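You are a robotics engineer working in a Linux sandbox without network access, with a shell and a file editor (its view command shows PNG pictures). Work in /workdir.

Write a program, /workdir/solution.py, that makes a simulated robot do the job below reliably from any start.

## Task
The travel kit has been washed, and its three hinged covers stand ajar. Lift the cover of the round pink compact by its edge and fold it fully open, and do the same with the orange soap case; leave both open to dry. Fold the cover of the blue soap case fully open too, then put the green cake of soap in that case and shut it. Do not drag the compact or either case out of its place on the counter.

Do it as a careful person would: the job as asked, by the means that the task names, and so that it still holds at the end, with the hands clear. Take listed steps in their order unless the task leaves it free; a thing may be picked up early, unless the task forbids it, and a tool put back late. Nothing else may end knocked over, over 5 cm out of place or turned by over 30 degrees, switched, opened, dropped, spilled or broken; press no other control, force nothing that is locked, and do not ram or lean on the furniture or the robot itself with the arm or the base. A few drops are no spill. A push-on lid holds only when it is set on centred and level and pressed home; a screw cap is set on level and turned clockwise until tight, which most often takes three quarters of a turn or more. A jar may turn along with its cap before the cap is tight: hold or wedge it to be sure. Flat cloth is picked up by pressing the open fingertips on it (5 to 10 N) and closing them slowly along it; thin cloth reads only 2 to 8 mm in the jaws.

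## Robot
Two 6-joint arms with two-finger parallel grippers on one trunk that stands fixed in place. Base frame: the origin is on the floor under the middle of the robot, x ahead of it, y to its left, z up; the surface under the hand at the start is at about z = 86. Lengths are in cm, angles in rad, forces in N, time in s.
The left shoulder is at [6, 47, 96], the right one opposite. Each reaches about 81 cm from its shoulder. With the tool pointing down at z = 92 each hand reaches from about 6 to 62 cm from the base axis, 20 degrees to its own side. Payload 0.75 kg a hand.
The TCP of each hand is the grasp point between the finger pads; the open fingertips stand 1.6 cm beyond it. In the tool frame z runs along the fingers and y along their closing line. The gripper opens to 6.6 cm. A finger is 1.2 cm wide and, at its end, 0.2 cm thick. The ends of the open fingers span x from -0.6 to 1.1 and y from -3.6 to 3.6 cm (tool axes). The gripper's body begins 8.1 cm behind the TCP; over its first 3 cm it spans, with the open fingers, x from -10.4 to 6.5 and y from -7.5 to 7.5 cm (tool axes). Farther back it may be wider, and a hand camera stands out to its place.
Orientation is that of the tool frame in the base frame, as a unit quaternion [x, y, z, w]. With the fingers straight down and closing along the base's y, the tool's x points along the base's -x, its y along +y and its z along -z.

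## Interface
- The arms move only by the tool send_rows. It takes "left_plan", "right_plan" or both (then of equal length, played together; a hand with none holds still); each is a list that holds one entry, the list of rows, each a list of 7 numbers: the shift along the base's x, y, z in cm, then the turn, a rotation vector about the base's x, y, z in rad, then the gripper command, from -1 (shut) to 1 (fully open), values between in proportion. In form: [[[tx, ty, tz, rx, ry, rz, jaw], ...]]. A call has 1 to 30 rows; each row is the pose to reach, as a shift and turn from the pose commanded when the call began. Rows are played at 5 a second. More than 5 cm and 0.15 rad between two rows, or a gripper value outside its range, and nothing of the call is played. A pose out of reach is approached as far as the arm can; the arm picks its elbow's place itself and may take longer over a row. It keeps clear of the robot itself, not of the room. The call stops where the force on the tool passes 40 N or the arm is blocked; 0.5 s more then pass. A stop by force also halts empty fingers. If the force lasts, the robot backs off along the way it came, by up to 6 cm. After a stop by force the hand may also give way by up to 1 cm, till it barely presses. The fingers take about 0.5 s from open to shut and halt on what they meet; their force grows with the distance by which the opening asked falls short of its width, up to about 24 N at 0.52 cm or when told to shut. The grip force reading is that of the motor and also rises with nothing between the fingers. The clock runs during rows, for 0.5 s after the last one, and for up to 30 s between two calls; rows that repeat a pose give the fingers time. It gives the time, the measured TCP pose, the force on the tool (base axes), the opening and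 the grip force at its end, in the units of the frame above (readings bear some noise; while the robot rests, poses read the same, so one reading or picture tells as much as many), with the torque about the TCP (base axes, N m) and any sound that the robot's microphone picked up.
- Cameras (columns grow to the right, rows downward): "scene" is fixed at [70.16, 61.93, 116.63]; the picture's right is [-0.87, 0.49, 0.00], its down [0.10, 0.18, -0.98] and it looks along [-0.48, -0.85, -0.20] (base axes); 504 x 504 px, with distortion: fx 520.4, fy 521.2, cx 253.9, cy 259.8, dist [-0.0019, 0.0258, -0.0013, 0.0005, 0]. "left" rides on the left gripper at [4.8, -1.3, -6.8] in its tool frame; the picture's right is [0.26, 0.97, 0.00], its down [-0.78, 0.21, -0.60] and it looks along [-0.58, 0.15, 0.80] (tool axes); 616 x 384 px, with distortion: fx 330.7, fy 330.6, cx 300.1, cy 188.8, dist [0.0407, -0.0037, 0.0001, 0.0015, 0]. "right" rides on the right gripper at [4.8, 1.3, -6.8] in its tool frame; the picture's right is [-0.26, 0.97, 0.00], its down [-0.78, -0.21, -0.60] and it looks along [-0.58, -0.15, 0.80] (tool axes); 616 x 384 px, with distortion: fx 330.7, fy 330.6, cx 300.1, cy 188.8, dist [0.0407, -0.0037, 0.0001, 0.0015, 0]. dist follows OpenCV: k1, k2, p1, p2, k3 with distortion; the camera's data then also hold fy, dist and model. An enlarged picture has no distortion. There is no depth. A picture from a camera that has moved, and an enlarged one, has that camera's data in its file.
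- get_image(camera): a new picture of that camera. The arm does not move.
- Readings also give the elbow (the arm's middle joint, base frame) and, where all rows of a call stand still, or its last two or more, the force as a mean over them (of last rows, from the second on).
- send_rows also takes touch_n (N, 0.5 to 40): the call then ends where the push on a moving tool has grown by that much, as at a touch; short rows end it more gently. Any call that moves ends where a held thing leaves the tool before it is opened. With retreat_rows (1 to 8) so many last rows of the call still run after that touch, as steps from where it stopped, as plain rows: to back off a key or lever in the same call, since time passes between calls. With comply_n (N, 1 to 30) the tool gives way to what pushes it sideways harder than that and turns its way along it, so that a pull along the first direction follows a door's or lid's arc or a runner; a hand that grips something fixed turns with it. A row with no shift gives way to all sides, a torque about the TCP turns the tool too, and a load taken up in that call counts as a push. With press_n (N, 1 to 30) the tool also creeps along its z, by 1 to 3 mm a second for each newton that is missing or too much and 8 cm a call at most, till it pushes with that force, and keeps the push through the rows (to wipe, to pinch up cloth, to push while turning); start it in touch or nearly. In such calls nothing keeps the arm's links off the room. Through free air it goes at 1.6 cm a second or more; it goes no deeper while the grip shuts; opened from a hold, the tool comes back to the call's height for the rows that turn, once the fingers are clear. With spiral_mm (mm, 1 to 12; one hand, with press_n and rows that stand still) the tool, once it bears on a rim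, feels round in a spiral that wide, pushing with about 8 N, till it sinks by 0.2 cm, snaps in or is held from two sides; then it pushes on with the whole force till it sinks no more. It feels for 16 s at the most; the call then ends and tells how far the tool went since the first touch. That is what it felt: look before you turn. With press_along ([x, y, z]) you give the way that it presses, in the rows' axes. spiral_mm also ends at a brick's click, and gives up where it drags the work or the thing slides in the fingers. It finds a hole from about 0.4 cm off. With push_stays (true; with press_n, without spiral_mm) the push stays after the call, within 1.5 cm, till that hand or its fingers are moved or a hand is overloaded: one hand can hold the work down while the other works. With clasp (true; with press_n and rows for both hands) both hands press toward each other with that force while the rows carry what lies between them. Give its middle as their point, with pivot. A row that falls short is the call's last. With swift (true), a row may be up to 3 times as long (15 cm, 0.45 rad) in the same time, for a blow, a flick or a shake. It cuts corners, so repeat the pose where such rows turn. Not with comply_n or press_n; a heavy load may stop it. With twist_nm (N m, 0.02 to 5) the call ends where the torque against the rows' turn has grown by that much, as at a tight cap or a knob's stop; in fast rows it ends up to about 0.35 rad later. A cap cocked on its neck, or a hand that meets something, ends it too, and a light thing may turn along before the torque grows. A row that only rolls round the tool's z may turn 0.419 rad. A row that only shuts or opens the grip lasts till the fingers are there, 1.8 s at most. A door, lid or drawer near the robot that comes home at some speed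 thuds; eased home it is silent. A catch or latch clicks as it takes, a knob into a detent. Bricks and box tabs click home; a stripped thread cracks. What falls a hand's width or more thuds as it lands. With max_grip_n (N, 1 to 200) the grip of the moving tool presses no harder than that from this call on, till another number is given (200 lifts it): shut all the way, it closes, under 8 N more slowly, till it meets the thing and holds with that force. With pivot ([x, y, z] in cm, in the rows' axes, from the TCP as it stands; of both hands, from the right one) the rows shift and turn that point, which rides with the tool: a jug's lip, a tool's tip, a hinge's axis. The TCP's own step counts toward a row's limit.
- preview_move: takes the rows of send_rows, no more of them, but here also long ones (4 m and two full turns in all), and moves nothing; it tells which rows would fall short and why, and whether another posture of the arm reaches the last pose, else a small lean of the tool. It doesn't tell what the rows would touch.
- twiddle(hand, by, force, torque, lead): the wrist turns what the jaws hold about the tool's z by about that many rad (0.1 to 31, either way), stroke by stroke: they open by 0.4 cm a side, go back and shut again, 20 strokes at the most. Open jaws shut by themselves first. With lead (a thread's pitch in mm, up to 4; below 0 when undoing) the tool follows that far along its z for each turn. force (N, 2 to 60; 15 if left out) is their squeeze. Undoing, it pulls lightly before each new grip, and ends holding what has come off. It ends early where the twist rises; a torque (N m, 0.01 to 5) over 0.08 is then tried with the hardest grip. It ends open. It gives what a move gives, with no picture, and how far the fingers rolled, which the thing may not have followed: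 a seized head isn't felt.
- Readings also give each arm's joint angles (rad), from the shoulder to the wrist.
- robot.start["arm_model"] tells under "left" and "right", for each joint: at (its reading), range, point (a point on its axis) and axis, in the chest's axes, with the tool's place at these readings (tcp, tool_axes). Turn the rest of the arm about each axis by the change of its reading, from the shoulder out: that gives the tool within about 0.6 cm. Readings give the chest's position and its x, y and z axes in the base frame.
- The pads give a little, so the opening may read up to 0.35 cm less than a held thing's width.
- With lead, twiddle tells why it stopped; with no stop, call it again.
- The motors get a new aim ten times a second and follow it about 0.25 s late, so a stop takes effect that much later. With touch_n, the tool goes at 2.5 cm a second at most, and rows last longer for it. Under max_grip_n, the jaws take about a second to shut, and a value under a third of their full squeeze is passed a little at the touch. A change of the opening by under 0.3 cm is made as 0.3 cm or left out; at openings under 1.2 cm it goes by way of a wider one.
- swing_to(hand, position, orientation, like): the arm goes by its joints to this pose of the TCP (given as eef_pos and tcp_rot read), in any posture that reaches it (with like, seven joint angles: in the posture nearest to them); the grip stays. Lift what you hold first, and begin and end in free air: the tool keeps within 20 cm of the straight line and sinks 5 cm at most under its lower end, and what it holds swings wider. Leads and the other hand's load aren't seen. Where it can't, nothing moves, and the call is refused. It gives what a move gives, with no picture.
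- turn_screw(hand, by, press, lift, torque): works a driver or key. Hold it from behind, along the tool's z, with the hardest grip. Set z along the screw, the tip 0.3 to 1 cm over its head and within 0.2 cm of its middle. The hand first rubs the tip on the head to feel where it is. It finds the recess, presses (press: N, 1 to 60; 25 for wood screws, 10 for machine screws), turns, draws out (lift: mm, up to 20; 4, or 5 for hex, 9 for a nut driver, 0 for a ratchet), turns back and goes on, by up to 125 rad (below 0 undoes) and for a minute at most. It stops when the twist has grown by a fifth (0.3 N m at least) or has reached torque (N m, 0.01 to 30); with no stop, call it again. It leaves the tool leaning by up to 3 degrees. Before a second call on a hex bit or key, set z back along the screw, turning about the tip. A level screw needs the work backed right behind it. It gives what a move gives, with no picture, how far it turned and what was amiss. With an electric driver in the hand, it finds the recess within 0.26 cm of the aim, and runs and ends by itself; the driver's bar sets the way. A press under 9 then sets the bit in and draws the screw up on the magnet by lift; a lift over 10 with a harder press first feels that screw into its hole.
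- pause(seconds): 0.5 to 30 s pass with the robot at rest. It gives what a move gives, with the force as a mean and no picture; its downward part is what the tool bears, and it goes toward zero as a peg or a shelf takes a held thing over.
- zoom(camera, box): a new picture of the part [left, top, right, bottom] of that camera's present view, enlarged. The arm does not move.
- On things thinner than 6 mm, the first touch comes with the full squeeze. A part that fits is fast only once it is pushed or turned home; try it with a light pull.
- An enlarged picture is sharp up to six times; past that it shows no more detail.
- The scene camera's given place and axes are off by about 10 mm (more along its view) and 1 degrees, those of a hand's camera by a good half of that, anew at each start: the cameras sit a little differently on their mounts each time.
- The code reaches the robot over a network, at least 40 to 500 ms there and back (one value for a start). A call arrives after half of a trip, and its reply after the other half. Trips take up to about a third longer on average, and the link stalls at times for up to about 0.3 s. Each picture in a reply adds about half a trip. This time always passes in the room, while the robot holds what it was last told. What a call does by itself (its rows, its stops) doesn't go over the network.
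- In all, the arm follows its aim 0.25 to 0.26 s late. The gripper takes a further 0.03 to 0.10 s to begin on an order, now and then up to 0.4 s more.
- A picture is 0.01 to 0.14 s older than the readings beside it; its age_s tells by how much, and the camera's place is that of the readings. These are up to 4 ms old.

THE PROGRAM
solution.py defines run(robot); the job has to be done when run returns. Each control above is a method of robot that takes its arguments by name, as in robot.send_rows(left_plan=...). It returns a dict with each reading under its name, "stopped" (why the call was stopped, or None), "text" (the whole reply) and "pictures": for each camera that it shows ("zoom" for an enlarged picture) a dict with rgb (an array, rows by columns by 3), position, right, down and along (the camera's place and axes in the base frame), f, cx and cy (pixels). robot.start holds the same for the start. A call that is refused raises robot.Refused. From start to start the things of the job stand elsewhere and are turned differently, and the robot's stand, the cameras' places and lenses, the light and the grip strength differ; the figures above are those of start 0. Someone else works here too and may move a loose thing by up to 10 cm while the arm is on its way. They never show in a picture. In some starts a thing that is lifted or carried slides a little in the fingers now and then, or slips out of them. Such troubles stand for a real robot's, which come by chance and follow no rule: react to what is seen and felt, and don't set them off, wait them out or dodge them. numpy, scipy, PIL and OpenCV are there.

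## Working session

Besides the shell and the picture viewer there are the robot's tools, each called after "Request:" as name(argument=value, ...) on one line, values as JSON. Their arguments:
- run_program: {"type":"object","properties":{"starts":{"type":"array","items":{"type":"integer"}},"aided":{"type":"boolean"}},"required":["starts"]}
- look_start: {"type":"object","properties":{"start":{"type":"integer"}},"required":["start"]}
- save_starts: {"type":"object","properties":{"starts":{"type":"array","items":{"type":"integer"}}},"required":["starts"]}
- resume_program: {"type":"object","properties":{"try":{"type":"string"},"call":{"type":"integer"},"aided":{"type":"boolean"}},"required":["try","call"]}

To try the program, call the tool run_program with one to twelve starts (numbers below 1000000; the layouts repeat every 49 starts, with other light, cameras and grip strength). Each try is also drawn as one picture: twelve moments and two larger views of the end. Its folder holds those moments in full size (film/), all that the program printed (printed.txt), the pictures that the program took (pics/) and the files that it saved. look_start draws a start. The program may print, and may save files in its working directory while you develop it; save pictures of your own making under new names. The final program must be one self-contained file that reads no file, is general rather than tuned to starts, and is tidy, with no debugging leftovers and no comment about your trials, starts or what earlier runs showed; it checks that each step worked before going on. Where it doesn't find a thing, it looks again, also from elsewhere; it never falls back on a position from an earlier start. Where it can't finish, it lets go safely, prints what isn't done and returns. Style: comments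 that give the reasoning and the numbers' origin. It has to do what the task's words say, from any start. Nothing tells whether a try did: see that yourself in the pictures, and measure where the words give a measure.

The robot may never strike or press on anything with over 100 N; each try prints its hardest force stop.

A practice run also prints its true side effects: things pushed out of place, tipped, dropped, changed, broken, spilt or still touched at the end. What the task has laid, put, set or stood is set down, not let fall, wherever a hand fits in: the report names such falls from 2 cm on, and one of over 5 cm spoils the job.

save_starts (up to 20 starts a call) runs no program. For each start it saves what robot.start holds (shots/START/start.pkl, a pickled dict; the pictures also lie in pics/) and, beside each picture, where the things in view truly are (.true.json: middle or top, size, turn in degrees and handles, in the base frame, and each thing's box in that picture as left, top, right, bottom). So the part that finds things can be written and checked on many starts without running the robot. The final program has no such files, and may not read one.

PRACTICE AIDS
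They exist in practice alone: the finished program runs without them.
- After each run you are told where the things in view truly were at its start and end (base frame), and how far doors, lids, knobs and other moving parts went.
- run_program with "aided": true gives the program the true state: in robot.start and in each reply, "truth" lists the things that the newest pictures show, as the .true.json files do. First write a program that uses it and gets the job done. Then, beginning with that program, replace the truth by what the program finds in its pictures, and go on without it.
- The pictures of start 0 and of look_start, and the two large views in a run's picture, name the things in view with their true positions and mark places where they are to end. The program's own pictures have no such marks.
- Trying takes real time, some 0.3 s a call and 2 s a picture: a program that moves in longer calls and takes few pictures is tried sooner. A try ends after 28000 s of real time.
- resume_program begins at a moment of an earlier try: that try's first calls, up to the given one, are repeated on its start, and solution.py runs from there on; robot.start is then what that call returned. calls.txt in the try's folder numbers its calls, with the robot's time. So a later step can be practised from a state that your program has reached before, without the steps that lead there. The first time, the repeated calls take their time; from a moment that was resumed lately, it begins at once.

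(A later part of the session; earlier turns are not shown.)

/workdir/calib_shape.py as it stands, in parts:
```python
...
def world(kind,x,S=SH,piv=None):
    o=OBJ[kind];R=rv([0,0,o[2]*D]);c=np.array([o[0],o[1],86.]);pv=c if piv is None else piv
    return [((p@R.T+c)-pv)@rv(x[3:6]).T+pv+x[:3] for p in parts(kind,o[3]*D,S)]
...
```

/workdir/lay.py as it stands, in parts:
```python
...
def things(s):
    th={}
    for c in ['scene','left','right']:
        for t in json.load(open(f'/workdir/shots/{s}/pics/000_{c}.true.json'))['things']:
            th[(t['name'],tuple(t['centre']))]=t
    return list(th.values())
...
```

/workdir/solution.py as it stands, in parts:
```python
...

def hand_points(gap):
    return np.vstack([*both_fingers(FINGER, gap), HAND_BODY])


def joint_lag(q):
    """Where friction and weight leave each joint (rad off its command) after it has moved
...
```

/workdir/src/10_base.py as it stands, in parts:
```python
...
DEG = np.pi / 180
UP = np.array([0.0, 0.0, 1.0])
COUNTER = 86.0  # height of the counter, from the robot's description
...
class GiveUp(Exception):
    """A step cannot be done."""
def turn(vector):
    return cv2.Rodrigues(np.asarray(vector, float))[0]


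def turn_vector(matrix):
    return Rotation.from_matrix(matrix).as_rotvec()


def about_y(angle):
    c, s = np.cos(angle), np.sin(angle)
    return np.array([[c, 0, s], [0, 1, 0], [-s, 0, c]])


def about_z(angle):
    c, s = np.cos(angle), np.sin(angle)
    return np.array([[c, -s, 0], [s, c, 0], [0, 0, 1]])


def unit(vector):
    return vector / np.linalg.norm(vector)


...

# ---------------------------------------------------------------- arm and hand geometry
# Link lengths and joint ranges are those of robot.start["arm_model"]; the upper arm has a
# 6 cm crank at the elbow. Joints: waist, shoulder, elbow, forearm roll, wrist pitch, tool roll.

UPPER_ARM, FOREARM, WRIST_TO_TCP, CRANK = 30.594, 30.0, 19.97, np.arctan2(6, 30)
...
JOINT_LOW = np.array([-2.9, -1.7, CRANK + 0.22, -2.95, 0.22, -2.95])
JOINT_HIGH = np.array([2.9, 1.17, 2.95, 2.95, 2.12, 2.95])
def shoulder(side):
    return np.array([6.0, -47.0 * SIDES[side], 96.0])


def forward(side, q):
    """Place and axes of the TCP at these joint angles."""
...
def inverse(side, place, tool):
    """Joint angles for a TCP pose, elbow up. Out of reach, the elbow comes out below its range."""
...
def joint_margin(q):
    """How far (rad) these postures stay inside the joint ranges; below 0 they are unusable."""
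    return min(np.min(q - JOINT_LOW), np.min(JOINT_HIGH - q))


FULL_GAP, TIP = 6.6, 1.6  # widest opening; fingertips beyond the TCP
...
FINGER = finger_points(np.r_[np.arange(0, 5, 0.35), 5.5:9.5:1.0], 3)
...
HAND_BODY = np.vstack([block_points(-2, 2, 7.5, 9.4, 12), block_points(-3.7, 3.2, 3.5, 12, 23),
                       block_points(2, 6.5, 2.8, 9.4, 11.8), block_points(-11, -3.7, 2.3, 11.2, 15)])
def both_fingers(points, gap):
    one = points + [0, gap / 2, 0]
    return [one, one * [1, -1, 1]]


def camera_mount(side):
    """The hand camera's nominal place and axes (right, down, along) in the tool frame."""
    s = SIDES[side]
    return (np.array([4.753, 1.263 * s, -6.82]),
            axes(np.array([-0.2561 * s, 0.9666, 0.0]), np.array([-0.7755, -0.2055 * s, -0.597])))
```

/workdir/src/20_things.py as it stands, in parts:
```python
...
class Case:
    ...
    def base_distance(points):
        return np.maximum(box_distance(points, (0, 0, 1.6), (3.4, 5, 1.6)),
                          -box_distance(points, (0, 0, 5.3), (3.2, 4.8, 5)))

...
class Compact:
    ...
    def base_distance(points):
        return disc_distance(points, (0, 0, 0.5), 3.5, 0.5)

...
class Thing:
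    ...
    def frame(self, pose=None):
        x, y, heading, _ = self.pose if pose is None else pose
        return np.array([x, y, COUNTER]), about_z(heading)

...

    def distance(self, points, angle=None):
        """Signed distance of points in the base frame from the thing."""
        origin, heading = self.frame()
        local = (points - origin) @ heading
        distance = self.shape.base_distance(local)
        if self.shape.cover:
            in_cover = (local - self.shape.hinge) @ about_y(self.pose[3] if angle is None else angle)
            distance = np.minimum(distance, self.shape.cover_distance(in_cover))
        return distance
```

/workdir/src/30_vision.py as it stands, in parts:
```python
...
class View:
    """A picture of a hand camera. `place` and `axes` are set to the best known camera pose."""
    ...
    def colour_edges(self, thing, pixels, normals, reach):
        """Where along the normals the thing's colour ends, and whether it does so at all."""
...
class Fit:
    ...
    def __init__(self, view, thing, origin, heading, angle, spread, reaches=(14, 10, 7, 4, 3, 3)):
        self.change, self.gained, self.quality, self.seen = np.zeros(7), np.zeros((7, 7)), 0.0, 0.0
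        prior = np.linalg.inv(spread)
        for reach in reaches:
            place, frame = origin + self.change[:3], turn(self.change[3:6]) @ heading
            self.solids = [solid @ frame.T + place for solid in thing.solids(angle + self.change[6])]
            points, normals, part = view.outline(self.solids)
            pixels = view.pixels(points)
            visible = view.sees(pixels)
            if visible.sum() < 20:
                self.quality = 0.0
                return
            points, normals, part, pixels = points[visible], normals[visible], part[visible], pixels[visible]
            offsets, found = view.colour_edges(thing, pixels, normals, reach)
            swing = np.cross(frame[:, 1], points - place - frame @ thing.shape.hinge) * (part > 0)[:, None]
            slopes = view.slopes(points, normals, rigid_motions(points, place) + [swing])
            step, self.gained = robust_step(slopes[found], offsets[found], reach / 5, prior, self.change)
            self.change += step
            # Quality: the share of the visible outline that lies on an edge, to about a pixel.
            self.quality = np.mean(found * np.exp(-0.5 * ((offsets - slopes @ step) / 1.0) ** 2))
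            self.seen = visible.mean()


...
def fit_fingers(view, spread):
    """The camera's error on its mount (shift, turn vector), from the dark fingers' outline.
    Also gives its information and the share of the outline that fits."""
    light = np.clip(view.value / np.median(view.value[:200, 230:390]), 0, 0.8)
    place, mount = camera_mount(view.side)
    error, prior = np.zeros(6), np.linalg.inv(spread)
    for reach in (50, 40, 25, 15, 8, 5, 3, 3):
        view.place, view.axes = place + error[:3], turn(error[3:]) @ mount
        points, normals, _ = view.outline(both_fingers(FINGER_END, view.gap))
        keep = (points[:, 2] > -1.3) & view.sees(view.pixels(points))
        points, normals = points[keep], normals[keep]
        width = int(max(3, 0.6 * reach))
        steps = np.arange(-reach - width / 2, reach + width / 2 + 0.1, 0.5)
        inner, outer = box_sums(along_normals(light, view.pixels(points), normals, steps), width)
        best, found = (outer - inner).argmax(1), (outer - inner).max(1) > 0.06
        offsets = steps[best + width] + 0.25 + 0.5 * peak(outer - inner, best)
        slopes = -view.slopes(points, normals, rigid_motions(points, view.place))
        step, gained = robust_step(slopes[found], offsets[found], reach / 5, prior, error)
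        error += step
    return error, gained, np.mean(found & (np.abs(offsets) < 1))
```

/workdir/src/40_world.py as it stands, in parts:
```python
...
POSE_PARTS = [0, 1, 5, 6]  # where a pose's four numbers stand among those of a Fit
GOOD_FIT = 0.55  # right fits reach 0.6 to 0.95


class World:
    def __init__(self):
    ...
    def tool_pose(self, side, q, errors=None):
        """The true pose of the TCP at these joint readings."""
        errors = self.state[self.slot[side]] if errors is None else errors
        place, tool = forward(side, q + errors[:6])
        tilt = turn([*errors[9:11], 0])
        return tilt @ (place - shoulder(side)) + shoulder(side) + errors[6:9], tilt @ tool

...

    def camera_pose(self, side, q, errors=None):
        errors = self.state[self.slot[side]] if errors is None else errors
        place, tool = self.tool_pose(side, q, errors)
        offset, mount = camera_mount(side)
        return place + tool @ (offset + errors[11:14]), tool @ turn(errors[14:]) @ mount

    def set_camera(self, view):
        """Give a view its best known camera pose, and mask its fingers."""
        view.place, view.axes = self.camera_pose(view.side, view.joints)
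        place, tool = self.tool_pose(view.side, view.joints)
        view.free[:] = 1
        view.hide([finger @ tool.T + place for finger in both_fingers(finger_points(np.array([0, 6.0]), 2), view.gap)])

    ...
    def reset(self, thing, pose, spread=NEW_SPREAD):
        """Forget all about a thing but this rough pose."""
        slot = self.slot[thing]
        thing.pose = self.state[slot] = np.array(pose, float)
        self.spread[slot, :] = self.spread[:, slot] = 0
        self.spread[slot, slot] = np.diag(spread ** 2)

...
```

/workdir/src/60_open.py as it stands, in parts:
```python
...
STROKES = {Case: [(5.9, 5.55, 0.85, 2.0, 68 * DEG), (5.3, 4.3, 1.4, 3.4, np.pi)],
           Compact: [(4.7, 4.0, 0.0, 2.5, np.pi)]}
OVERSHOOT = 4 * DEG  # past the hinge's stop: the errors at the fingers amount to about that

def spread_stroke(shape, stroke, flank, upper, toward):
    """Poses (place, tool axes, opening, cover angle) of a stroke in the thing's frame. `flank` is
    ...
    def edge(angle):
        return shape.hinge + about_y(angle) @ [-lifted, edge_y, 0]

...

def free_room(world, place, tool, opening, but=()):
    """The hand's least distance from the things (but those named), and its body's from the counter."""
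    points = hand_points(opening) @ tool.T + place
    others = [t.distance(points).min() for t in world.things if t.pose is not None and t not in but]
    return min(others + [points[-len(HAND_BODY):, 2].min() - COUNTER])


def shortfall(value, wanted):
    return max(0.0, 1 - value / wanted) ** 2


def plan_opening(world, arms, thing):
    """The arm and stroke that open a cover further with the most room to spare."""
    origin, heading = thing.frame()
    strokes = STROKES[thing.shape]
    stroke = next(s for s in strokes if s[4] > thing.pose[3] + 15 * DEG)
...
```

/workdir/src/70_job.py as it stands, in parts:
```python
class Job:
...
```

View /workdir/v/m.png

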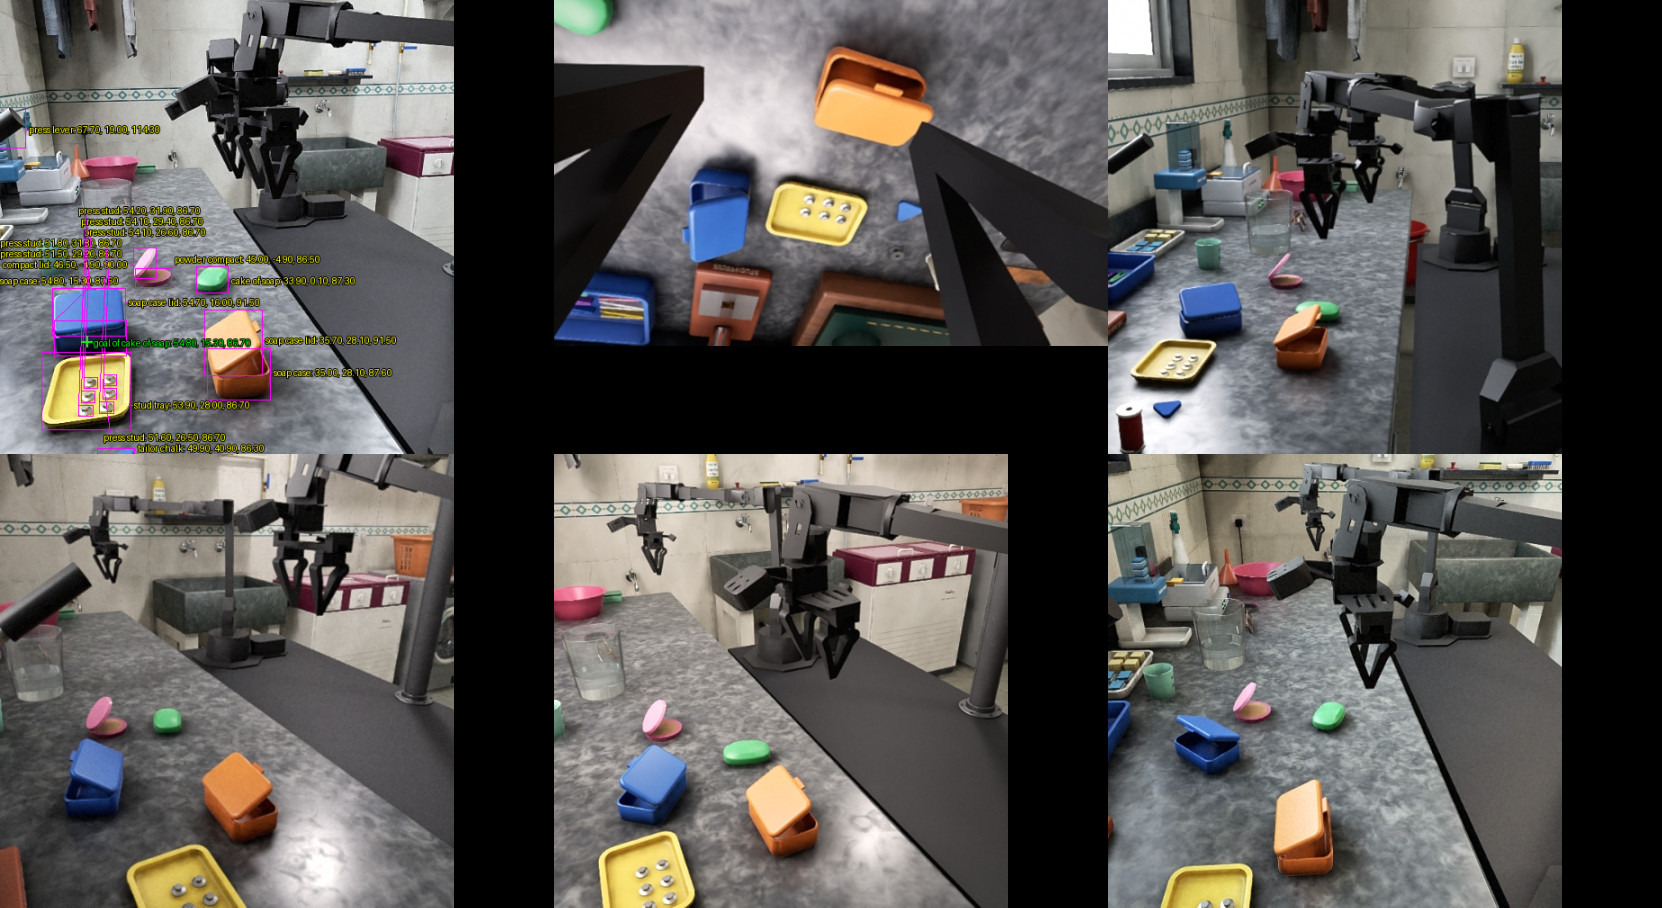

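```bash
cd /workdir
python3 - <<'E'
import re
p='src/30_vision.py';s=open(p).read()
s=s.replace("""            offsets, found = view.colour_edges(thing, pixels, normals, reach)
""","""            offsets, found = view.colour_edges(thing, pixels, normals, reach)
""")
s=s.replace("""        points, normals = points[keep], normals[keep]
        width""","""        if keep.sum() < 20:
            return error, None, 0.0
        points, normals = points[keep], normals[keep]
        width""")
open(p,'w').write(s)
p='src/40_world.py';s=open(p).read()
s=s.replace('''    def camera_pose(self''','''    def clearance(self, points, but=()):
        """The least distance of these points from the things (but those named) and from all places
        where clutter may be. The kit lies in a clear patch near the counter's front edge. Beside and
        behind it stand a glass jug and machines with overhanging levers, which cannot be told in
        pictures: so the hand stays in front of the kit or under a dome round each of its things."""
        known = [thing for thing in self.things if thing.pose is not None]
        height = points[:, 2] - COUNTER
        if len(known) < len(self.things):
            return height.min() - CLUTTER_HEIGHT
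        aside = np.min([np.linalg.norm(points[:, :2] - thing.pose[:2], axis=1) for thing in known], axis=0)
        dome = np.minimum(DOME_RADIUS - aside, (DOME_HEIGHT - height - DOME_SLOPE * aside) * 0.88)
        in_front = np.median([thing.pose[0] for thing in known if thing.shape.cover]) + 3 - points[:, 0]
        return min([np.maximum(dome, in_front).min()] + [t.distance(points).min() for t in known if t not in but])

    def room(self, place, tool, opening, but=()):
        """The hand's clearance at a pose. Its body also has to pass over flat trays on the counter."""
        points = hand_points(opening) @ tool.T + place
        return min(self.clearance(points, but), points[-len(HAND_BODY):, 2].min() - COUNTER - 1.5)

    def camera_pose(self''')
s=s.replace('''GOOD_FIT = 0.55  # right fits reach 0.6 to 0.95
''','''GOOD_FIT = 0.55  # right fits reach 0.6 to 0.95
CLUTTER_HEIGHT = 15.0  # nothing taller stands on the front half of the counter
DOME_RADIUS, DOME_HEIGHT, DOME_SLOPE = 19.0, 34.0, 0.55
''')
open(p,'w').write(s)
p='src/10_base.py';s=open(p).read()
s=s.replace('''def camera_mount(side):''','''def hand_points(gap):
    return np.vstack([*both_fingers(FINGER, gap), HAND_BODY])


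def camera_mount(side):''')
open(p,'w').write(s)
E
cat > src/50_arm.py <<'E'


# ---------------------------------------------------------------- moving an arm

SAFE_ROOM = 3.0  # clearance wanted on the way; the hand's place is known to about half a centimetre


class Blocked(Exception):
    """A move was stopped before its end."""


def joint_lag(q):
    """Where friction and weight leave each joint (rad off its command) after it has moved
    backward (first row) and forward (second row). The shoulder's share grows with the reach."""
    reach = UPPER_ARM * np.sin(q[1] + CRANK) + FOREARM * np.sin(q[1] + q[2])
    return np.array([[0.17, 0.055 * reach, 0.8, 0.25, 0.25, 0.2], [-0.19, 0.3, -0.2, -0.25, -0.25, -0.2]]) * DEG


def between(postures, step=0.1):
    """Postures at most `step` rad apart along the way through these."""
    return np.vstack([np.linspace(a, b, int(np.abs(b - a).max() / step) + 2)[1:]
                      for a, b in zip(postures, postures[1:])])


class Arm:
    """Moves one arm along paths of joint readings, commanding ahead by each joint's lag."""

    def __init__(self, robot, world, side):
        self.robot, self.world, self.side = robot, world, side
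        self.read(robot.start)
        self.opening = FULL_GAP  # as commanded
        self.command = self.aim = self.q
        self.forwards = np.zeros(6, int)  # the way that each joint last moved
        self.extra_lag = np.zeros((2, 6))
        self.in_step = False  # whether self.command is what the robot holds
        # High in front of the own shoulder, out of the other arm's way.
        self.parked = inverse(side, shoulder(side) + [22, 0, 19], about_y(np.pi))

    def read(self, reply):
        self.reply = reply
        self.q = np.delete(reply[self.side + "_joint angles"], 2)  # the third reading is a dummy
        self.gap = reply[self.side + "_finger_gap"]

    def pose(self, q=None):
        return self.world.tool_pose(self.side, self.q if q is None else q)

    def joints(self, place, tool):
        return self.world.joints(self.side, place, tool)

    def room(self, postures, opening=FULL_GAP, but=()):
        return min(self.world.room(*self.pose(q), opening, but) for q in postures)

    def send(self, steps, **options):
        """Play (joint command, opening) rows. The robot takes them relative to its last command."""
        place, tool = forward(self.side, self.command)
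        rows = []
        for q, opening in steps:
            to_place, to_tool = forward(self.side, q)
            rows.append([*(to_place - place), *turn_vector(to_tool @ tool.T), 2 * opening / FULL_GAP - 1])
        self.read(self.robot.send_rows(**{self.side + "_plan": [np.array(rows).tolist()]}, **options))
        self.command, self.opening = steps[-1]
        if self.reply["stopped"]:
            self.command = self.aim = self.q
            self.in_step = False
            raise Blocked(self.reply["stopped"])

    def rows_between(self, q0, q1, pace):
        """Rows needed at `pace` cm a row; a row may turn the tool by 0.15 rad at most."""
        place0, tool0 = forward(self.side, q0)
        place1, tool1 = forward(self.side, q0 + (q1 - q0) / 100)
        return max(1, int(np.ceil(max(100 * np.linalg.norm(place1 - place0) / pace, np.abs(q1 - q0).max() / 0.15,
                                      100 * np.linalg.norm(turn_vector(tool1 @ tool0.T)) / 0.11))))

    def follow(self, path, pace=3.0, hold=1, touching=False, **options):
        """Go through these postures."""
        steps, command = [], self.command
        for goal in path:
            start = self.aim
            count = max(self.rows_between(start, goal, pace), self.rows_between(goal, start, pace))
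            self.forwards = np.where(np.abs(goal - start) > 0.03 * DEG, goal > start, self.forwards).astype(int)
            for aim in np.linspace(start, goal, count + 1)[1:]:
                target = aim - (joint_lag(aim) + self.extra_lag)[self.forwards, range(6)]
                parts = self.rows_between(command, target, 4.5)
                steps += [(q, self.opening) for q in np.linspace(command, target, parts + 1)[1:]]
                command = target
            self.aim = goal
        steps += steps[-1:] * hold
        for first in range(0, len(steps), 18):  # 18 rows turn the tool by well under half a turn
            self.send(steps[first:first + 18], **options)
        if not touching:
            missed = self.q - self.aim
            self.extra_lag[self.forwards, range(6)] += 0.6 * np.clip(missed, -0.6 * DEG, 0.6 * DEG)

    def line(self, place, tool, pace=1.5, **options):
        """Move the TCP straight to a pose."""
        start, start_tool = self.pose(self.aim)
        swing = turn_vector(tool @ start_tool.T)
        count = int(max(np.linalg.norm(place - start) / 1.5, np.linalg.norm(swing) / 0.1)) + 1
        path = [self.joints(start + share * (place - start), turn(share * swing) @ start_tool)
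                for share in np.arange(1, count + 1) / count]
        if joint_margin(np.array(path)) < -0.12:
            raise Blocked("a straight move leaves the arm's reach")
        self.follow(path, pace=pace, **options)

    def settle(self, tolerance=0.12):
        """Correct what is left between the aim and the readings."""
        goal = self.aim
        for _ in range(3):
            if np.linalg.norm(forward(self.side, self.q)[0] - forward(self.side, goal)[0]) < tolerance:
                break
            self.aim = np.where(np.abs(goal - self.q) > 0.07 * DEG, self.q, goal)
            self.follow([goal])

    def set_opening(self, opening, rows=3, **options):
        self.send([(self.command, opening)] * rows, **options)

    def get_in_step(self):
        """Only a swing gives the robot an absolute command; a short one upward is harmless."""
        q = np.clip(self.q - [0, 0.05, 0, 0, 0, 0], JOINT_LOW - 0.1, JOINT_HIGH + 0.05)
        place, tool = forward(self.side, q)
        self.read(self.robot.swing_to(hand=self.side, position=place.tolist(), like=np.insert(q, 2, 0).tolist(),
                                      orientation=Rotation.from_matrix(tool).as_quat().tolist()))
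        self.command, self.aim, self.in_step = q, self.q, not self.reply["stopped"]

    def travel(self, goal):
        """Go to a posture, with the shoulder and elbow drawn in on the way as far as room demands."""
        if not self.in_step:
            self.get_in_step()
        wanted = min(SAFE_ROOM, self.room([self.aim, goal], self.opening) - 0.2)
        routes = []
        for share, lift in ((0, 0), (0.3, 0), (0.3, 0.2), (0.6, 0), (0.6, 0.3), (1, 0), (1, 0.3)):
            corners = [q + (share * (self.parked - q) - [0, lift, 0, 0, 0, 0]) * [0, 1, 1, 0, 0, 0] for q in (self.aim, goal)]
            routes.append((self.room(between([self.aim, *corners, goal]), self.opening), corners if share else []))
            if routes[-1][0] >= wanted:
                break
        corners = max(routes, key=lambda route: route[0])[1]
        self.follow(between([self.aim, *corners, goal], 0.6), hold=2)

    def look(self):
        picture = self.robot.get_image(camera=self.side)["pictures"][self.side]
        view = View(picture, self.side, FULL_GAP if self.opening == FULL_GAP else self.gap)
        self.world.set_camera(view)
        return view

    def viewpoint(self, target, distance, tool, up=0.08):
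        """The posture for seeing `target` between the open fingers, `up` rad over the picture's middle."""
        offset, mount = camera_mount(self.side)
        return self.joints(target - tool @ (offset + distance * unit(mount @ [0, -up, 1])), tool)

    def look_down_on(self, target, distance, swing=0.0):
        """Take a picture of a spot from above, from the shoulder's side turned by `swing`."""
        heading = np.arctan2(*(target - shoulder(self.side))[1::-1]) + swing
        for lean in np.array([-8, 0, 8, 16, 24, 32]) * DEG:
            q = self.viewpoint(target, distance, about_z(heading) @ about_y(np.pi - lean))
            if joint_margin(q) > 0 and self.room([q]) > 1:
                self.travel(q)
                return self.look()
        return None

    def lookout(self, thing, near):
        """A posture for a close picture of a thing that differs little from the posture `near`,
        so that the arm errs alike in both, and from which the way there is free. With its cost."""
        tool = self.pose(near)[1]
        upright = np.cross(tool[:, 2], -UP)
        found = [(np.inf, None)]
        for steeper, distance in ((0, 21), (0.4, 21), (0, 25), (0.4, 25), (0.8, 23), (-0.3, 23), (0.4, 30), (0.8, 30)):
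            q = self.viewpoint(thing.frame()[0] + 3.5 * UP, distance, turn(steeper * upright) @ tool, up=0.17)
            if joint_margin(q) > 0 and np.abs(q - near).max() < 1.5:
                room = min(self.room([q]), self.room(between([q, near], 0.15), 0.0) + 1)
                if room > 1:
                    found.append((shortfall(room, SAFE_ROOM) + 0.02 * len(found), q))
                if room > SAFE_ROOM:
                    break
        return min(found, key=lambda f: f[0])

    def park(self):
        self.travel(self.parked)
E
python3 - <<'E'
p='src/10_base.py';s=open(p).read()
s=s.replace('''

# ---------------------------------------------------------------- arm and hand geometry''','''

def shortfall(value, wanted):
    """A planning cost: 0 where a margin is as large as wanted, 1 where there is none."""
    return max(0.0, 1 - value / wanted) ** 2


# ---------------------------------------------------------------- arm and hand geometry''')
open(p,'w').write(s)
p='src/60_open.py';s=open(p).read()
i=s.index('def free_room')
s=s[:i]+'''def stroke_for(thing):
    return next(stroke for stroke in STROKES[thing.shape] if stroke[4] > thing.pose[3] + 15 * DEG)


def backed_off(pose, distance):
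    place, tool, *rest = pose
    return (place - distance * tool[:, 2], tool, *rest)


def plan_opening(world, arms, thing):
    """The arm, lookout and poses that open a cover further with the most room to spare."""
    plans = []
    for flank, upper, bearing in product((1, -1), (1, -1), np.arange(50, 125, 6) * DEG):
        toward = np.array([-np.cos(bearing), flank * np.sin(bearing), 0.8])
        stroke = spread_stroke(thing.shape, stroke_for(thing), flank, upper, toward)
        poses = thing.placed([backed_off(stroke[0], APPROACH), *stroke, backed_off(stroke[-1], APPROACH)])
        place, tool = poses[1][:2]
        slit = thing.cover_distance(np.vstack(both_fingers(FINGER, 0)) @ tool.T + place).min()
        for arm in arms:
            postures = np.array([arm.joints(place, tool) for place, tool, _, _ in poses])
            margin, jerk = joint_margin(postures), np.abs(np.diff(postures[1:-1], axis=0)).max()
            if margin < 0 or jerk > 0.8 or slit < 0.1:
                WHY.append((arm.side, flank, upper, round(bearing / DEG), 'margin', round(margin, 2), np.minimum(postures - JOINT_LOW, JOINT_HIGH - postures).min(0).argmin(), round(jerk, 2), round(slit, 2)))
                continue
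            room = min(world.room(*pose[:3], but=[thing]) for pose in poses)
            if room < 0.7:
                WHY.append((arm.side, flank, upper, round(bearing / DEG), 'room', round(room, 2)))
                continue
            cost = 2 * shortfall(room, SAFE_ROOM) + shortfall(margin, 0.25) + shortfall(slit, 0.6) + 0.1 * (bearing - 1.3) ** 2
            plans.append((cost, arm, postures[0], stroke, (flank, upper, bearing / DEG, room, slit, margin, jerk)))
    complete = []
    for cost, arm, entry, stroke, info in sorted(plans, key=lambda plan: plan[0])[:8]:
        extra, lookout = arm.lookout(thing, entry)
        if lookout is not None:
            complete.append((cost + extra, arm, lookout, stroke, info + (extra,)))
    if not complete:
        raise GiveUp(f"no hand can get at the cover of {thing.name}")
    return min(complete, key=lambda plan: plan[0])[1:]
WHY = []
'''
s=s.replace("OVERSHOOT = 4","APPROACH = 4.5  # the fingers go in and out along their own axis by this far\nOVERSHOOT = 4")
open(p,'w').write(s)
p='src/20_things.py';s=open(p).read()
i=s.index('    def distance(self')
s=s[:i]+'''    def placed(self, poses):
        """Tool poses (place, axes, ...) in the thing's frame, taken to the base frame."""
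        origin, heading = self.frame()
        return [(origin + heading @ place, heading @ tool, *rest) for place, tool, *rest in poses]

    def cover_distance(self, points):
        origin, heading = self.frame()
        return self.shape.cover_distance(((points - origin) @ heading - self.shape.hinge) @ about_y(self.pose[3]))

    def distance(self, points):
        """Signed distance of points in the base frame from the thing."""
        origin, heading = self.frame()
        distance = self.shape.base_distance((points - origin) @ heading)
        return np.minimum(distance, self.cover_distance(points)) if self.shape.cover else distance
'''
open(p,'w').write(s)
p='src/10_base.py';s=open(p).read()
s="from itertools import product\n\n"+s
open(p,'w').write(s)
E
cat > tplan.py <<'E'
import pickle,sys,time,glob
exec(''.join(open(f).read() for f in sorted(glob.glob('src/*.py'))))
np.set_printoptions(precision=2,suppress=True,linewidth=200)
L=pickle.load(open('layouts.pkl','rb'))
class R: start=pickle.load(open('shots/0/start.pkl','rb'))
V='-v' in sys.argv
for s in [int(a) for a in sys.argv[1:] if a!='-v']:
    J=Job(R);W=J.world;o=L[s];line='%2d'%s
    for k,a in(('compact',50),('orange',29.8),('blue',29.8),('soap',0)): W.reset(getattr(W,k),[*o[k][:2],(o[k][2]+90)*DEG,a*DEG])
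    for th in W.things[:3]:
        while th.pose[3]<th.shape.full_open:
            t=time.time();WHY.clear()
            try: arm,lk,st,info=plan_opening(W,J.arms,th)
            except GiveUp as e:
                line+=' | %s FAIL at %.0f'%(th.name[4],th.pose[3]/DEG)
                if V:
                    for w in WHY:
                        if w[5]>-0.25 or w[4]=='room': print(w)
                th.pose[3]=min(stroke_for(th)[4],th.shape.full_open);continue
            line+=' | %s %s%+d%+d b%3.0f r%.1f s%.2f m%.2f j%.1f x%.1f'%(th.name[4],arm.side[0],*info);th.pose[3]=min(st[-1][3],th.shape.full_open)
    print(line,flush=True)
E
(time python3 tplan.py $(seq 0 24) > v/a.txt) 2>&1 | grep real & python3 tplan.py $(seq 25 48) > v/b.txt; wait; cat v/a.txt v/b.txt | sed 's/ s0\.[0-9]*//g; s/ j0\.[0-4]//g; s/ x0\.0//g'
```

```text
real	0m58.765s
 0 | p FAIL at 50 | o FAIL at 30 | o l+1+1 b 68 r3.2 s1.37 m0.18 | b r+1-1 b 50 r1.1 m0.35 | b FAIL at 68
 1 | p FAIL at 50 | o l-1+1 b 50 r1.1 m0.40 | o l+1+1 b 56 r3.9 s1.38 m0.29 | b l-1+1 b 50 r1.1 m0.42 | b r-1-1 b 68 r3.2 s1.37 m0.30
 2 | p FAIL at 50 | o l+1-1 b 50 r1.1 m0.31 | o l+1-1 b 56 r3.3 s1.34 m0.58 | b FAIL at 30 | b l-1-1 b 68 r0.9 s1.37 m0.10 x0.1
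 3 | p FAIL at 50 | o l-1+1 b 50 r1.1 m0.33 | o r-1-1 b 56 r3.9 s1.38 m0.28 | b FAIL at 30 | b r+1+1 b 56 r2.4 s1.38 m0.30
 4 | p FAIL at 50 | o FAIL at 30 | o l+1+1 b 74 r2.8 s1.36 m0.14 | b FAIL at 30 | b r+1+1 b 74 r2.8 s1.36 m0.13
 5 | p FAIL at 50 | o r-1-1 b 50 r1.2 m0.20 j0.6 | o r-1-1 b 62 r3.5 s1.38 m0.24 | b FAIL at 30 | b r-1-1 b 50 r2.0 s1.37 m0.25 x0.1
 6 | p FAIL at 50 | o FAIL at 30 | o l+1+1 b 68 r3.2 s1.37 m0.34 | b FAIL at 30 | b r-1-1 b 68 r3.2 s1.37 m0.28
 7 | p FAIL at 50 | o l-1+1 b 50 r1.1 m0.41 | o l+1+1 b 56 r3.9 s1.38 m0.28 | b l+1+1 b 50 r1.2 m0.43 | b l+1+1 b 50 r1.2 s1.37 m0.40
 8 | p FAIL at 50 | o l-1+1 b 50 r1.1 m0.35 | o r-1-1 b 56 r3.6 s1.38 m0.30 | b r+1+1 b 50 r1.2 m0.31 j0.5 | b r+1-1 b 68 r0.9 s1.32 m0.22
 9 | p l+1+1 b 62 r2.2 m0.15 | o r-1-1 b 50 r1.2 m0.23 j0.6 | o l+1-1 b 74 r1.7 s1.31 m0.14 j0.5 | b FAIL at 30 | b r-1-1 b 50 r3.2 s1.37 m0.22
10 | p r+1-1 b 50 r0.8 m0.27 | o FAIL at 30 | o l+1+1 b 74 r2.8 s1.36 m0.25 | b FAIL at 30 | b FAIL at 68
11 | p r+1-1 b 50 r1.7 m0.29 | o FAIL at 30 | o l+1+1 b 68 r3.2 s1.37 m0.12 | b r-1+1 b 56 r0.8 m0.31 j0.5 | b FAIL at 68
12 | p FAIL at 50 | o l-1+1 b 50 r1.1 m0.36 | o l+1-1 b 56 r3.3 s1.34 m0.24 | b FAIL at 30 | b l+1+1 b 50 r1.4 s1.37 m0.39
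13 | p FAIL at 50 | o l-1+1 b 50 r1.1 m0.33 | o r-1-1 b 56 r3.2 s1.38 m0.27 | b r-1-1 b 50 r1.2 m0.36 | b r-1-1 b 62 r3.6 s1.38 m0.24
14 | p FAIL at 50 | o r-1-1 b 50 r1.2 m0.24 j0.6 | o r-1-1 b 50 r4.3 s1.37 m0.22 | b FAIL at 30 | b FAIL at 68
15 | p l+1-1 b 50 r1.9 m0.26 x0.3 | o l-1+1 b 50 r1.1 m0.56 | o l+1-1 b 56 r3.3 s1.34 m0.42 | b FAIL at 30 | b FAIL at 68
16 | p FAIL at 50 | o r-1-1 b 50 r1.2 m0.21 j0.6 | o r-1+1 b 50 r2.9 s1.35 m0.21 | b r-1-1 b 50 r1.2 m0.50 | b r-1-1 b 62 r3.6 s1.38 m0.24
17 | p FAIL at 50 | o r-1-1 b 50 r1.2 m0.21 j0.5 | o l+1-1 b 56 r3.0 s1.34 m0.34 | b FAIL at 30 | b r+1+1 b 74 r2.8 s1.36 m0.37
18 | p FAIL at 50 | o l+1-1 b 50 r1.1 m0.41 | o l+1-1 b 56 r3.3 s1.34 m0.60 | b FAIL at 30 | b l-1-1 b 56 r1.8 s1.38 m0.25 x0.2
19 | p FAIL at 50 | o r-1-1 b 50 r1.2 m0.19 j0.6 | o r-1+1 b 56 r3.2 s1.34 m0.25 | b l+1+1 b 50 r1.2 m0.59 | b FAIL at 68
20 | p FAIL at 50 | o l-1+1 b 50 r1.1 m0.25 | o l+1+1 b 62 r3.6 s1.38 m0.25 | b FAIL at 30 | b l-1-1 b 50 r1.0 s1.37 m0.19 x0.2
21 | p FAIL at 50 | o l-1+1 b 50 r1.1 m0.37 | o r-1-1 b 62 r3.6 s1.38 m0.26 | b FAIL at 30 | b FAIL at 68
22 | p FAIL at 50 | o l+1-1 b 50 r1.1 m0.26 | o l+1-1 b 56 r3.3 s1.34 m0.53 | b FAIL at 30 | b FAIL at 68
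23 | p FAIL at 50 | o l-1+1 b 50 r1.1 m0.32 | o l+1-1 b 62 r2.7 s1.33 m0.23 | b l+1+1 b 50 r1.2 m0.32 | b r-1-1 b 62 r1.5 s1.38 m0.27 x0.4
24 | p l+1+1 b 50 r0.9 m0.10 x0.4 | o r-1-1 b 50 r1.2 m0.22 j0.6 | o r-1-1 b 50 r2.8 s1.37 m0.35 | b l-1+1 b 50 r1.1 m0.42 | b r-1-1 b 68 r3.2 s1.37 m0.43
25 | p FAIL at 50 | o r-1-1 b 50 r1.2 m0.20 j0.6 | o r-1-1 b 62 r3.6 s1.38 m0.26 | b FAIL at 30 | b l-1-1 b 62 r1.5 s1.38 m0.16 x0.2
26 | p FAIL at 50 | o l-1+1 b 50 r1.1 m0.39 | o l+1-1 b 56 r3.3 s1.34 m0.25 | b FAIL at 30 | b l-1-1 b 50 r0.7 s1.37 m0.27 x0.4
27 | p FAIL at 50 | o l+1-1 b 50 r1.1 m0.15 | o l+1+1 b 50 r1.4 s1.37 m0.15 x0.1 | b FAIL at 30 | b l+1+1 b 56 r2.8 s1.38 m0.47
28 | p FAIL at 50 | o l-1+1 b 50 r1.1 m0.39 | o l+1+1 b 56 r3.9 s1.38 m0.26 | b FAIL at 30 | b FAIL at 68
29 | p FAIL at 50 | o l-1+1 b 50 r1.1 m0.25 | o l+1+1 b 62 r3.6 s1.38 m0.23 | b FAIL at 30 | b FAIL at 68
30 | p r+1-1 b 50 r0.8 m0.38 | o r-1-1 b 50 r1.2 m0.18 j0.6 | o r-1-1 b 50 r2.3 s1.37 m0.12 j0.5 | b FAIL at 30 | b r-1-1 b 80 r2.0 s1.35 m0.29
31 | p FAIL at 50 | o l-1+1 b 50 r1.1 m0.55 | o l+1-1 b 56 r3.3 s1.34 m0.43 | b l+1+1 b 50 r0.7 m0.46 | b l+1+1 b 62 r3.2 s1.38 m0.27
32 | p FAIL at 50 | o l+1-1 b 50 r1.1 m0.14 j0.7 | o l+1+1 b 50 r1.4 s1.37 m0.25 x0.2 | b FAIL at 30 | b l-1+1 b 68 r1.6 s1.32 m0.25
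33 | p FAIL at 50 | o l-1+1 b 50 r1.1 m0.25 | o l+1+1 b 62 r3.6 s1.38 m0.24 | b FAIL at 30 | b FAIL at 68
34 | p l+1+1 b 68 r1.8 m0.25 x0.3 | o l-1+1 b 50 r1.1 m0.55 | o l+1-1 b 56 r3.3 s1.34 m0.43 | b l+1+1 b 50 r1.2 m0.18 | b l+1+1 b 50 r3.0 s1.37 m0.43
35 | p FAIL at 50 | o r-1-1 b 50 r1.2 m0.19 j0.6 | o r-1-1 b 50 r4.3 s1.37 m0.13 j0.5 | b r-1-1 b 50 r1.2 m0.65 | b r-1-1 b 50 r4.0 s1.37 m0.19
36 | p FAIL at 50 | o l-1+1 b 50 r1.1 m0.07 | o l+1+1 b 68 r3.2 s1.37 m0.16 | b FAIL at 30 | b r-1-1 b 74 r2.7 s1.36 m0.45
37 | p l+1+1 b 56 r0.8 m0.16 x0.3 | o r-1-1 b 50 r1.2 m0.25 j0.6 | o r-1-1 b 50 r4.3 s1.37 m0.22 | b FAIL at 30 | b r+1+1 b 56 r2.0 s1.38 m0.11
38 | p FAIL at 50 | o r-1-1 b 50 r1.2 m0.21 j0.6 | o r-1-1 b 62 r3.6 s1.38 m0.23 | b FAIL at 30 | b r+1+1 b 92 r1.4 s1.31 m0.14 j0.5
39 | p FAIL at 50 | o r-1-1 b 50 r1.2 m0.18 j0.7 | o r-1-1 b 50 r4.3 s1.37 m0.22 | b FAIL at 30 | b FAIL at 68
40 | p FAIL at 50 | o l-1+1 b 50 r1.1 m0.38 | o l+1-1 b 56 r3.3 s1.34 m0.25 | b FAIL at 30 | b r+1+1 b 68 r2.2 s1.37 m0.21
41 | p FAIL at 50 | o l-1+1 b 50 r1.1 m0.21 | o r-1-1 b 50 r4.3 s1.37 m0.23 | b r+1+1 b 56 r0.9 m0.16 j0.6 | b r+1+1 b 50 r3.3 s1.37 m0.18 x0.1
42 | p FAIL at 50 | o l-1+1 b 50 r1.1 m0.10 | o r-1-1 b 50 r4.1 s1.37 m0.18 | b FAIL at 30 | b FAIL at 68
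43 | p l+1+1 b 62 r2.0 m0.29 x0.1 | o r-1-1 b 50 r1.2 m0.22 j0.5 | o l+1-1 b 56 r3.3 s1.34 m0.34 | b FAIL at 30 | b r+1+1 b 86 r1.2 s1.33 m0.17
44 | p FAIL at 50 | o r-1-1 b 50 r1.2 m0.21 j0.6 | o r-1-1 b 50 r4.3 s1.37 m0.22 | b r-1-1 b 50 r1.2 m0.47 | b r-1-1 b 56 r2.6 s1.38 m0.23
45 | p FAIL at 50 | o FAIL at 30 | o l+1+1 b 68 r3.2 s1.37 m0.24 | b r-1+1 b 50 r0.9 m0.13 j0.6 | b FAIL at 68
46 | p l+1+1 b 56 r2.6 m0.27 x0.4 | o r-1-1 b 50 r1.2 m0.24 j0.5 | o l+1-1 b 56 r3.3 s1.34 m0.33 | b l+1+1 b 50 r1.2 m0.14 | b l+1+1 b 50 r1.4 s1.37 m0.41
47 | p FAIL at 50 | o l-1+1 b 50 r1.1 m0.43 | o l+1+1 b 56 r3.9 s1.38 m0.26 | b FAIL at 30 | b FAIL at 68
48 | p FAIL at 50 | o l-1+1 b 50 r1.1 m0.51 | o l+1-1 b 56 r3.3 s1.34 m0.38 | b FAIL at 30 | b FAIL at 68
```

```bash
cd /workdir && cat > tstroke.py <<'E'
import pickle,sys,time,glob
exec(''.join(open(f).read() for f in sorted(glob.glob('src/*.py'))))
np.set_printoptions(precision=2,suppress=True,linewidth=200)
for shape in STROKES:
  for st in STROKES[shape]:
    print(shape.__name__,st)
    for upper in (1,-1):
      for b in (30,50,70,90,110):
        toward=np.array([-np.cos(b*DEG),np.sin(b*DEG),0.8])
        P=spread_stroke(shape,st,1,upper,toward)
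        print(upper,b,' '.join('[a%.0f g%.1f el%.0f az%.0f low%.1f]'%(a/DEG,o,np.arcsin(-t[2,2])/DEG,np.arctan2(-t[1,2],t[0,2])/DEG,(HAND_BODY@t.T+p)[:,2].min()) for p,t,o,a in (P[0],P[1],P[len(P)//2],P[-1])))
E
python3 tstroke.py; cat geo.py | head -80
```

```text
Case (5.9, 5.55, 0.85, 2.0, 1.1868238913561442)
1 30 [a19 g0.0 el49 az34 low5.0] [a31 g1.3 el39 az30 low3.5] [a49 g3.0 el38 az30 low4.0] [a68 g4.7 el42 az31 low5.4]
1 50 [a19 g0.0 el44 az53 low4.0] [a31 g1.3 el34 az48 low2.7] [a49 g3.0 el33 az47 low3.2] [a68 g4.7 el36 az48 low4.5]
1 70 [a19 g0.0 el38 az70 low3.0] [a31 g1.3 el29 az65 low1.7] [a49 g3.0 el27 az62 low2.2] [a68 g4.7 el29 az62 low3.4]
1 90 [a19 g0.0 el32 az86 low1.8] [a31 g1.3 el22 az81 low0.6] [a49 g3.0 el20 az77 low1.0] [a68 g4.7 el22 az74 low2.3]
1 110 [a19 g0.0 el26 az104 low0.6] [a31 g1.3 el16 az98 low-0.6] [a49 g3.0 el12 az92 low-0.3] [a68 g4.7 el14 az85 low1.0]
-1 30 [a19 g0.0 el48 az34 low4.9] [a31 g1.3 el39 az30 low3.5] [a49 g3.0 el38 az30 low4.0] [a68 g4.7 el42 az31 low5.3]
-1 50 [a19 g0.0 el44 az53 low4.0] [a31 g1.3 el34 az48 low2.7] [a49 g3.0 el33 az47 low3.1] [a68 g4.7 el36 az48 low4.4]
-1 70 [a19 g0.0 el38 az70 low2.9] [a31 g1.3 el29 az65 low1.6] [a49 g3.0 el27 az62 low2.1] [a68 g4.7 el29 az62 low3.3]
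-1 90 [a19 g0.0 el32 az86 low1.7] [a31 g1.3 el22 az81 low0.5] [a49 g3.0 el20 az77 low0.9] [a68 g4.7 el22 az74 low2.1]
-1 110 [a19 g0.0 el26 az104 low0.5] [a31 g1.3 el16 az98 low-0.7] [a49 g3.0 el12 az92 low-0.4] [a68 g4.7 el14 az85 low0.7]
Case (5.3, 4.3, 1.4, 3.4, 3.141592653589793)
1 30 [a37 g0.0 el64 az52 low7.6] [a52 g1.3 el58 az43 low6.8] [a81 g3.5 el58 az46 low7.4] [a134 g6.1 el64 az75 low8.4]
1 50 [a37 g0.0 el57 az70 low6.5] [a52 g1.3 el51 az61 low5.8] [a81 g3.5 el49 az62 low6.4] [a134 g6.1 el52 az83 low6.6]
1 70 [a37 g0.0 el49 az82 low5.2] [a52 g1.3 el43 az75 low4.6] [a81 g3.5 el41 az73 low5.2] [a134 g6.1 el44 az87 low5.3]
1 90 [a37 g0.0 el41 az93 low3.8] [a52 g1.3 el35 az86 low3.3] [a81 g3.5 el33 az82 low4.1] [a134 g6.1 el38 az89 low4.5]
1 110 [a37 g0.0 el33 az103 low2.4] [a52 g1.3 el27 az96 low1.9] [a81 g3.5 el26 az89 low3.0] [a134 g6.1 el36 az90 low4.0]
-1 30 [a38 g0.0 el64 az52 low7.5] [a52 g1.3 el58 az43 low6.7] [a82 g3.5 el58 az46 low7.3] [a134 g6.1 el64 az75 low8.2]
-1 50 [a38 g0.0 el56 az69 low6.3] [a52 g1.3 el51 az61 low5.6] [a82 g3.5 el49 az62 low6.2] [a134 g6.1 el52 az83 low5.5]
-1 70 [a38 g0.0 el49 az82 low5.0] [a52 g1.3 el43 az75 low4.4] [a82 g3.5 el41 az73 low4.7] [a134 g6.1 el44 az87 low3.6]
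-1 90 [a38 g0.0 el41 az93 low3.6] [a52 g1.3 el35 az86 low3.1] [a82 g3.5 el33 az82 low2.9] [a134 g6.1 el38 az89 low2.3]
-1 110 [a38 g0.0 el33 az103 low2.1] [a52 g1.3 el27 az96 low1.7] [a82 g3.5 el26 az88 low1.4] [a134 g6.1 el36 az90 low1.7]
Compact (4.7, 4.0, 0.0, 2.5, 3.141592653589793)
1 30 [a36 g0.0 el66 az82 low7.0] [a49 g1.3 el61 az57 low6.2] [a77 g3.4 el58 az51 low6.2] [a129 g6.0 el62 az78 low6.8]
1 50 [a36 g0.0 el59 az88 low5.7] [a49 g1.3 el53 az69 low4.8] [a77 g3.4 el50 az65 low4.9] [a129 g6.0 el51 az83 low5.0]
1 70 [a36 g0.0 el52 az93 low4.2] [a49 g1.3 el45 az79 low3.3] [a77 g3.4 el42 az75 low3.5] [a129 g6.0 el44 az87 low3.6]
1 90 [a36 g0.0 el45 az100 low2.6] [a49 g1.3 el38 az89 low1.7] [a77 g3.4 el34 az82 low2.1] [a129 g6.0 el38 az89 low2.7]
1 110 [a36 g0.0 el38 az109 low0.9] [a49 g1.3 el29 az99 low-0.1] [a77 g3.4 el27 az90 low0.7] [a129 g6.0 el36 az90 low2.2]
-1 30 [a37 g0.0 el65 az79 low6.7] [a49 g1.3 el61 az56 low6.0] [a77 g3.4 el58 az51 low6.1] [a129 g6.0 el62 az78 low6.5]
-1 50 [a37 g0.0 el58 az85 low5.3] [a49 g1.3 el53 az69 low4.5] [a77 g3.4 el50 az65 low4.7] [a129 g6.0 el51 az83 low3.8]
-1 70 [a37 g0.0 el51 az92 low3.8] [a49 g1.3 el45 az79 low3.0] [a77 g3.4 el42 az75 low3.0] [a129 g6.0 el44 az87 low1.8]
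-1 90 [a37 g0.0 el44 az99 low2.2] [a49 g1.3 el37 az88 low1.4] [a77 g3.4 el34 az82 low1.2] [a129 g6.0 el38 az89 low0.5]
-1 110 [a37 g0.0 el37 az108 low0.6] [a49 g1.3 el29 az99 low-0.4] [a77 g3.4 el27 az90 low-0.4] [a129 g6.0 el36 az90 low-0.2]
import numpy as np
from scipy.spatial.transform import Rotation as Rot
D=np.pi/180
def rv(v): return Rot.from_rotvec(v).as_matrix()
def fin(b):
    b=np.asarray(b,float)
    return np.minimum(0.69+0.28*b,2.95),-np.minimum(0.3+0.36*b,2.8),0.02+0.095*np.minimum(b,4.6),np.minimum(0.15+0.47*b,2.65)
def _finger():
    b=np.r_[np.arange(0,5,0.2),np.arange(5,9.2,0.7)];xp,xm,yi,yo=fin(b)
    return np.vstack([np.c_[xm+(xp-xm)*u,y,1.6-b] for u in np.linspace(0,1,5) for y in(yi,yo)])
FIN=_finger()
def box(x0,x1,y,b0,b1):
    g=np.stack(np.meshgrid(*[np.linspace(a,c,int((c-a)/1.5)+2) for a,c in((x0,x1),(-y,y),(1.6-b1,1.6-b0))]),-1).reshape(-1,3)
    return g
BODY=np.vstack([box(-2,2,7.5,9.1,12),box(-3.7,3.2,3.5,12,22),box(2,6.5,2.8,9.1,11.8),box(-11,-3.7,2.3,11.2,15)])
def finger(m,g): return (FIN+[0,g/2,0])*[1,m,1]
def sbox(P,c,h):
    q=np.abs(P-c)-h;return np.linalg.norm(np.maximum(q,0),axis=-1)+np.minimum(q.max(-1),0)
def scyl(P,c,r,h):
    q=np.stack([np.hypot(P[...,0]-c[0],P[...,1]-c[1])-r,np.abs(P[...,2]-c[2])-h],-1);return np.linalg.norm(np.maximum(q,0),axis=-1)+np.minimum(q.max(-1),0)
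HINGE={'case':np.array([3.4,0,3.3]),'compact':np.array([3.5,0,1.1])}
def sdf(kind,al,P):
    Q=(P-HINGE[kind])@rv([0,al,0])
    if kind=='compact': return scyl(P,(0,0,.5),3.5,.5),scyl(Q,(-3.5,0,.3),3.5,.3)
    return np.maximum(sbox(P,(0,0,1.6),(3.4,5,1.6)),-sbox(P,(0,0,5.3),(3.2,4.8,5))),np.minimum(sbox(Q,(-3.4,0,.55),(3.4,5,.55)),sbox(Q,(-7.1,0,.27),(.4,1.2,.2)))
def unit(v): return v/np.linalg.norm(v)
def frame(u,t):
    w=unit(t-u*(t@u));return np.c_[u,w,np.cross(u,w)]
def stroke(kind,sg,m,phi,el,d,r,bA,bB,gaps):
    H=HINGE[kind]
    if kind=='case': A=np.array([3.4-d,sg*4.8,3.2]);yB=5
    else: A=np.array([3.5-d,sg*np.sqrt(2.8**2-(3.5-d)**2),1.0]);yB=np.sqrt(3.5**2-(r-3.5)**2)
    al=np.arange(5,170,0.5)*D;B=H+np.c_[-r*np.cos(al),np.full(len(al),sg*yB),r*np.sin(al)];L=np.linalg.norm(B-A,axis=1)
    t=np.array([-np.cos(el)*np.cos(phi),sg*np.cos(el)*np.sin(phi),np.sin(el)]);out=[]
    edge=lambda b,mm,g:np.array([fin(b)[0 if m*sg>0 else 1],mm*(g/2+fin(b)[3]),1.6-b])
    for g in gaps:
        a,b=edge(bA,-m,g),edge(bB,m,g);an=np.interp(np.linalg.norm(b-a),L,al)
        Bw=H+[-r*np.cos(an),sg*yB,r*np.sin(an)]
        R=frame(unit(Bw-A),t)@frame(unit(b-a),np.array([0,0,-1.])).T
        out.append((A-R@a,R,g,an))
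    return out
def report(kind,st,m,al0):
    rows=[]
    for p,R,g,an in st:
        fa,fb,bd=finger(-m,g)@R.T+p,finger(m,g)@R.T+p,BODY@R.T+p;a=max(an,al0)
        A=sdf(kind,a,fa);B=sdf(kind,a,fb);C=sdf(kind,a,bd);t=-R[:,2]
        rows.append([g,an/D,np.degrees(np.arctan2(abs(t[1]),-t[0])),np.degrees(np.arcsin(t[2])),A[0].min(),A[1].min(),B[0].min(),B[1].min(),min(C[0].min(),C[1].min()),bd[:,2].min(),fa[:,2].min()])
    return np.array(rows)
if __name__=='__main__':
    np.set_printoptions(precision=2,suppress=True,linewidth=200)
    G=[0,1.3,2,3,4,5,6,6.6]
    print('gap alpha phi elev | A-base A-lid B-base B-lid body-obj body-z A-z')
    for kind,al0,args in(('case',30,(80,36,5.6,5.6,1.0,2.4)),('case',30,(90,34,5.8,5.8,1.0,2.2)),('case',70,(90,38,3.8,4.6,1.5,3.6)),('compact',50,(80,45,3.9,4.0,0,2.2))):
        for m in(1,-1):
            print(kind,args,m);print(report(kind,stroke(kind,1,m,args[0]*D,args[1]*D,*args[2:],G),m,al0*D))
```

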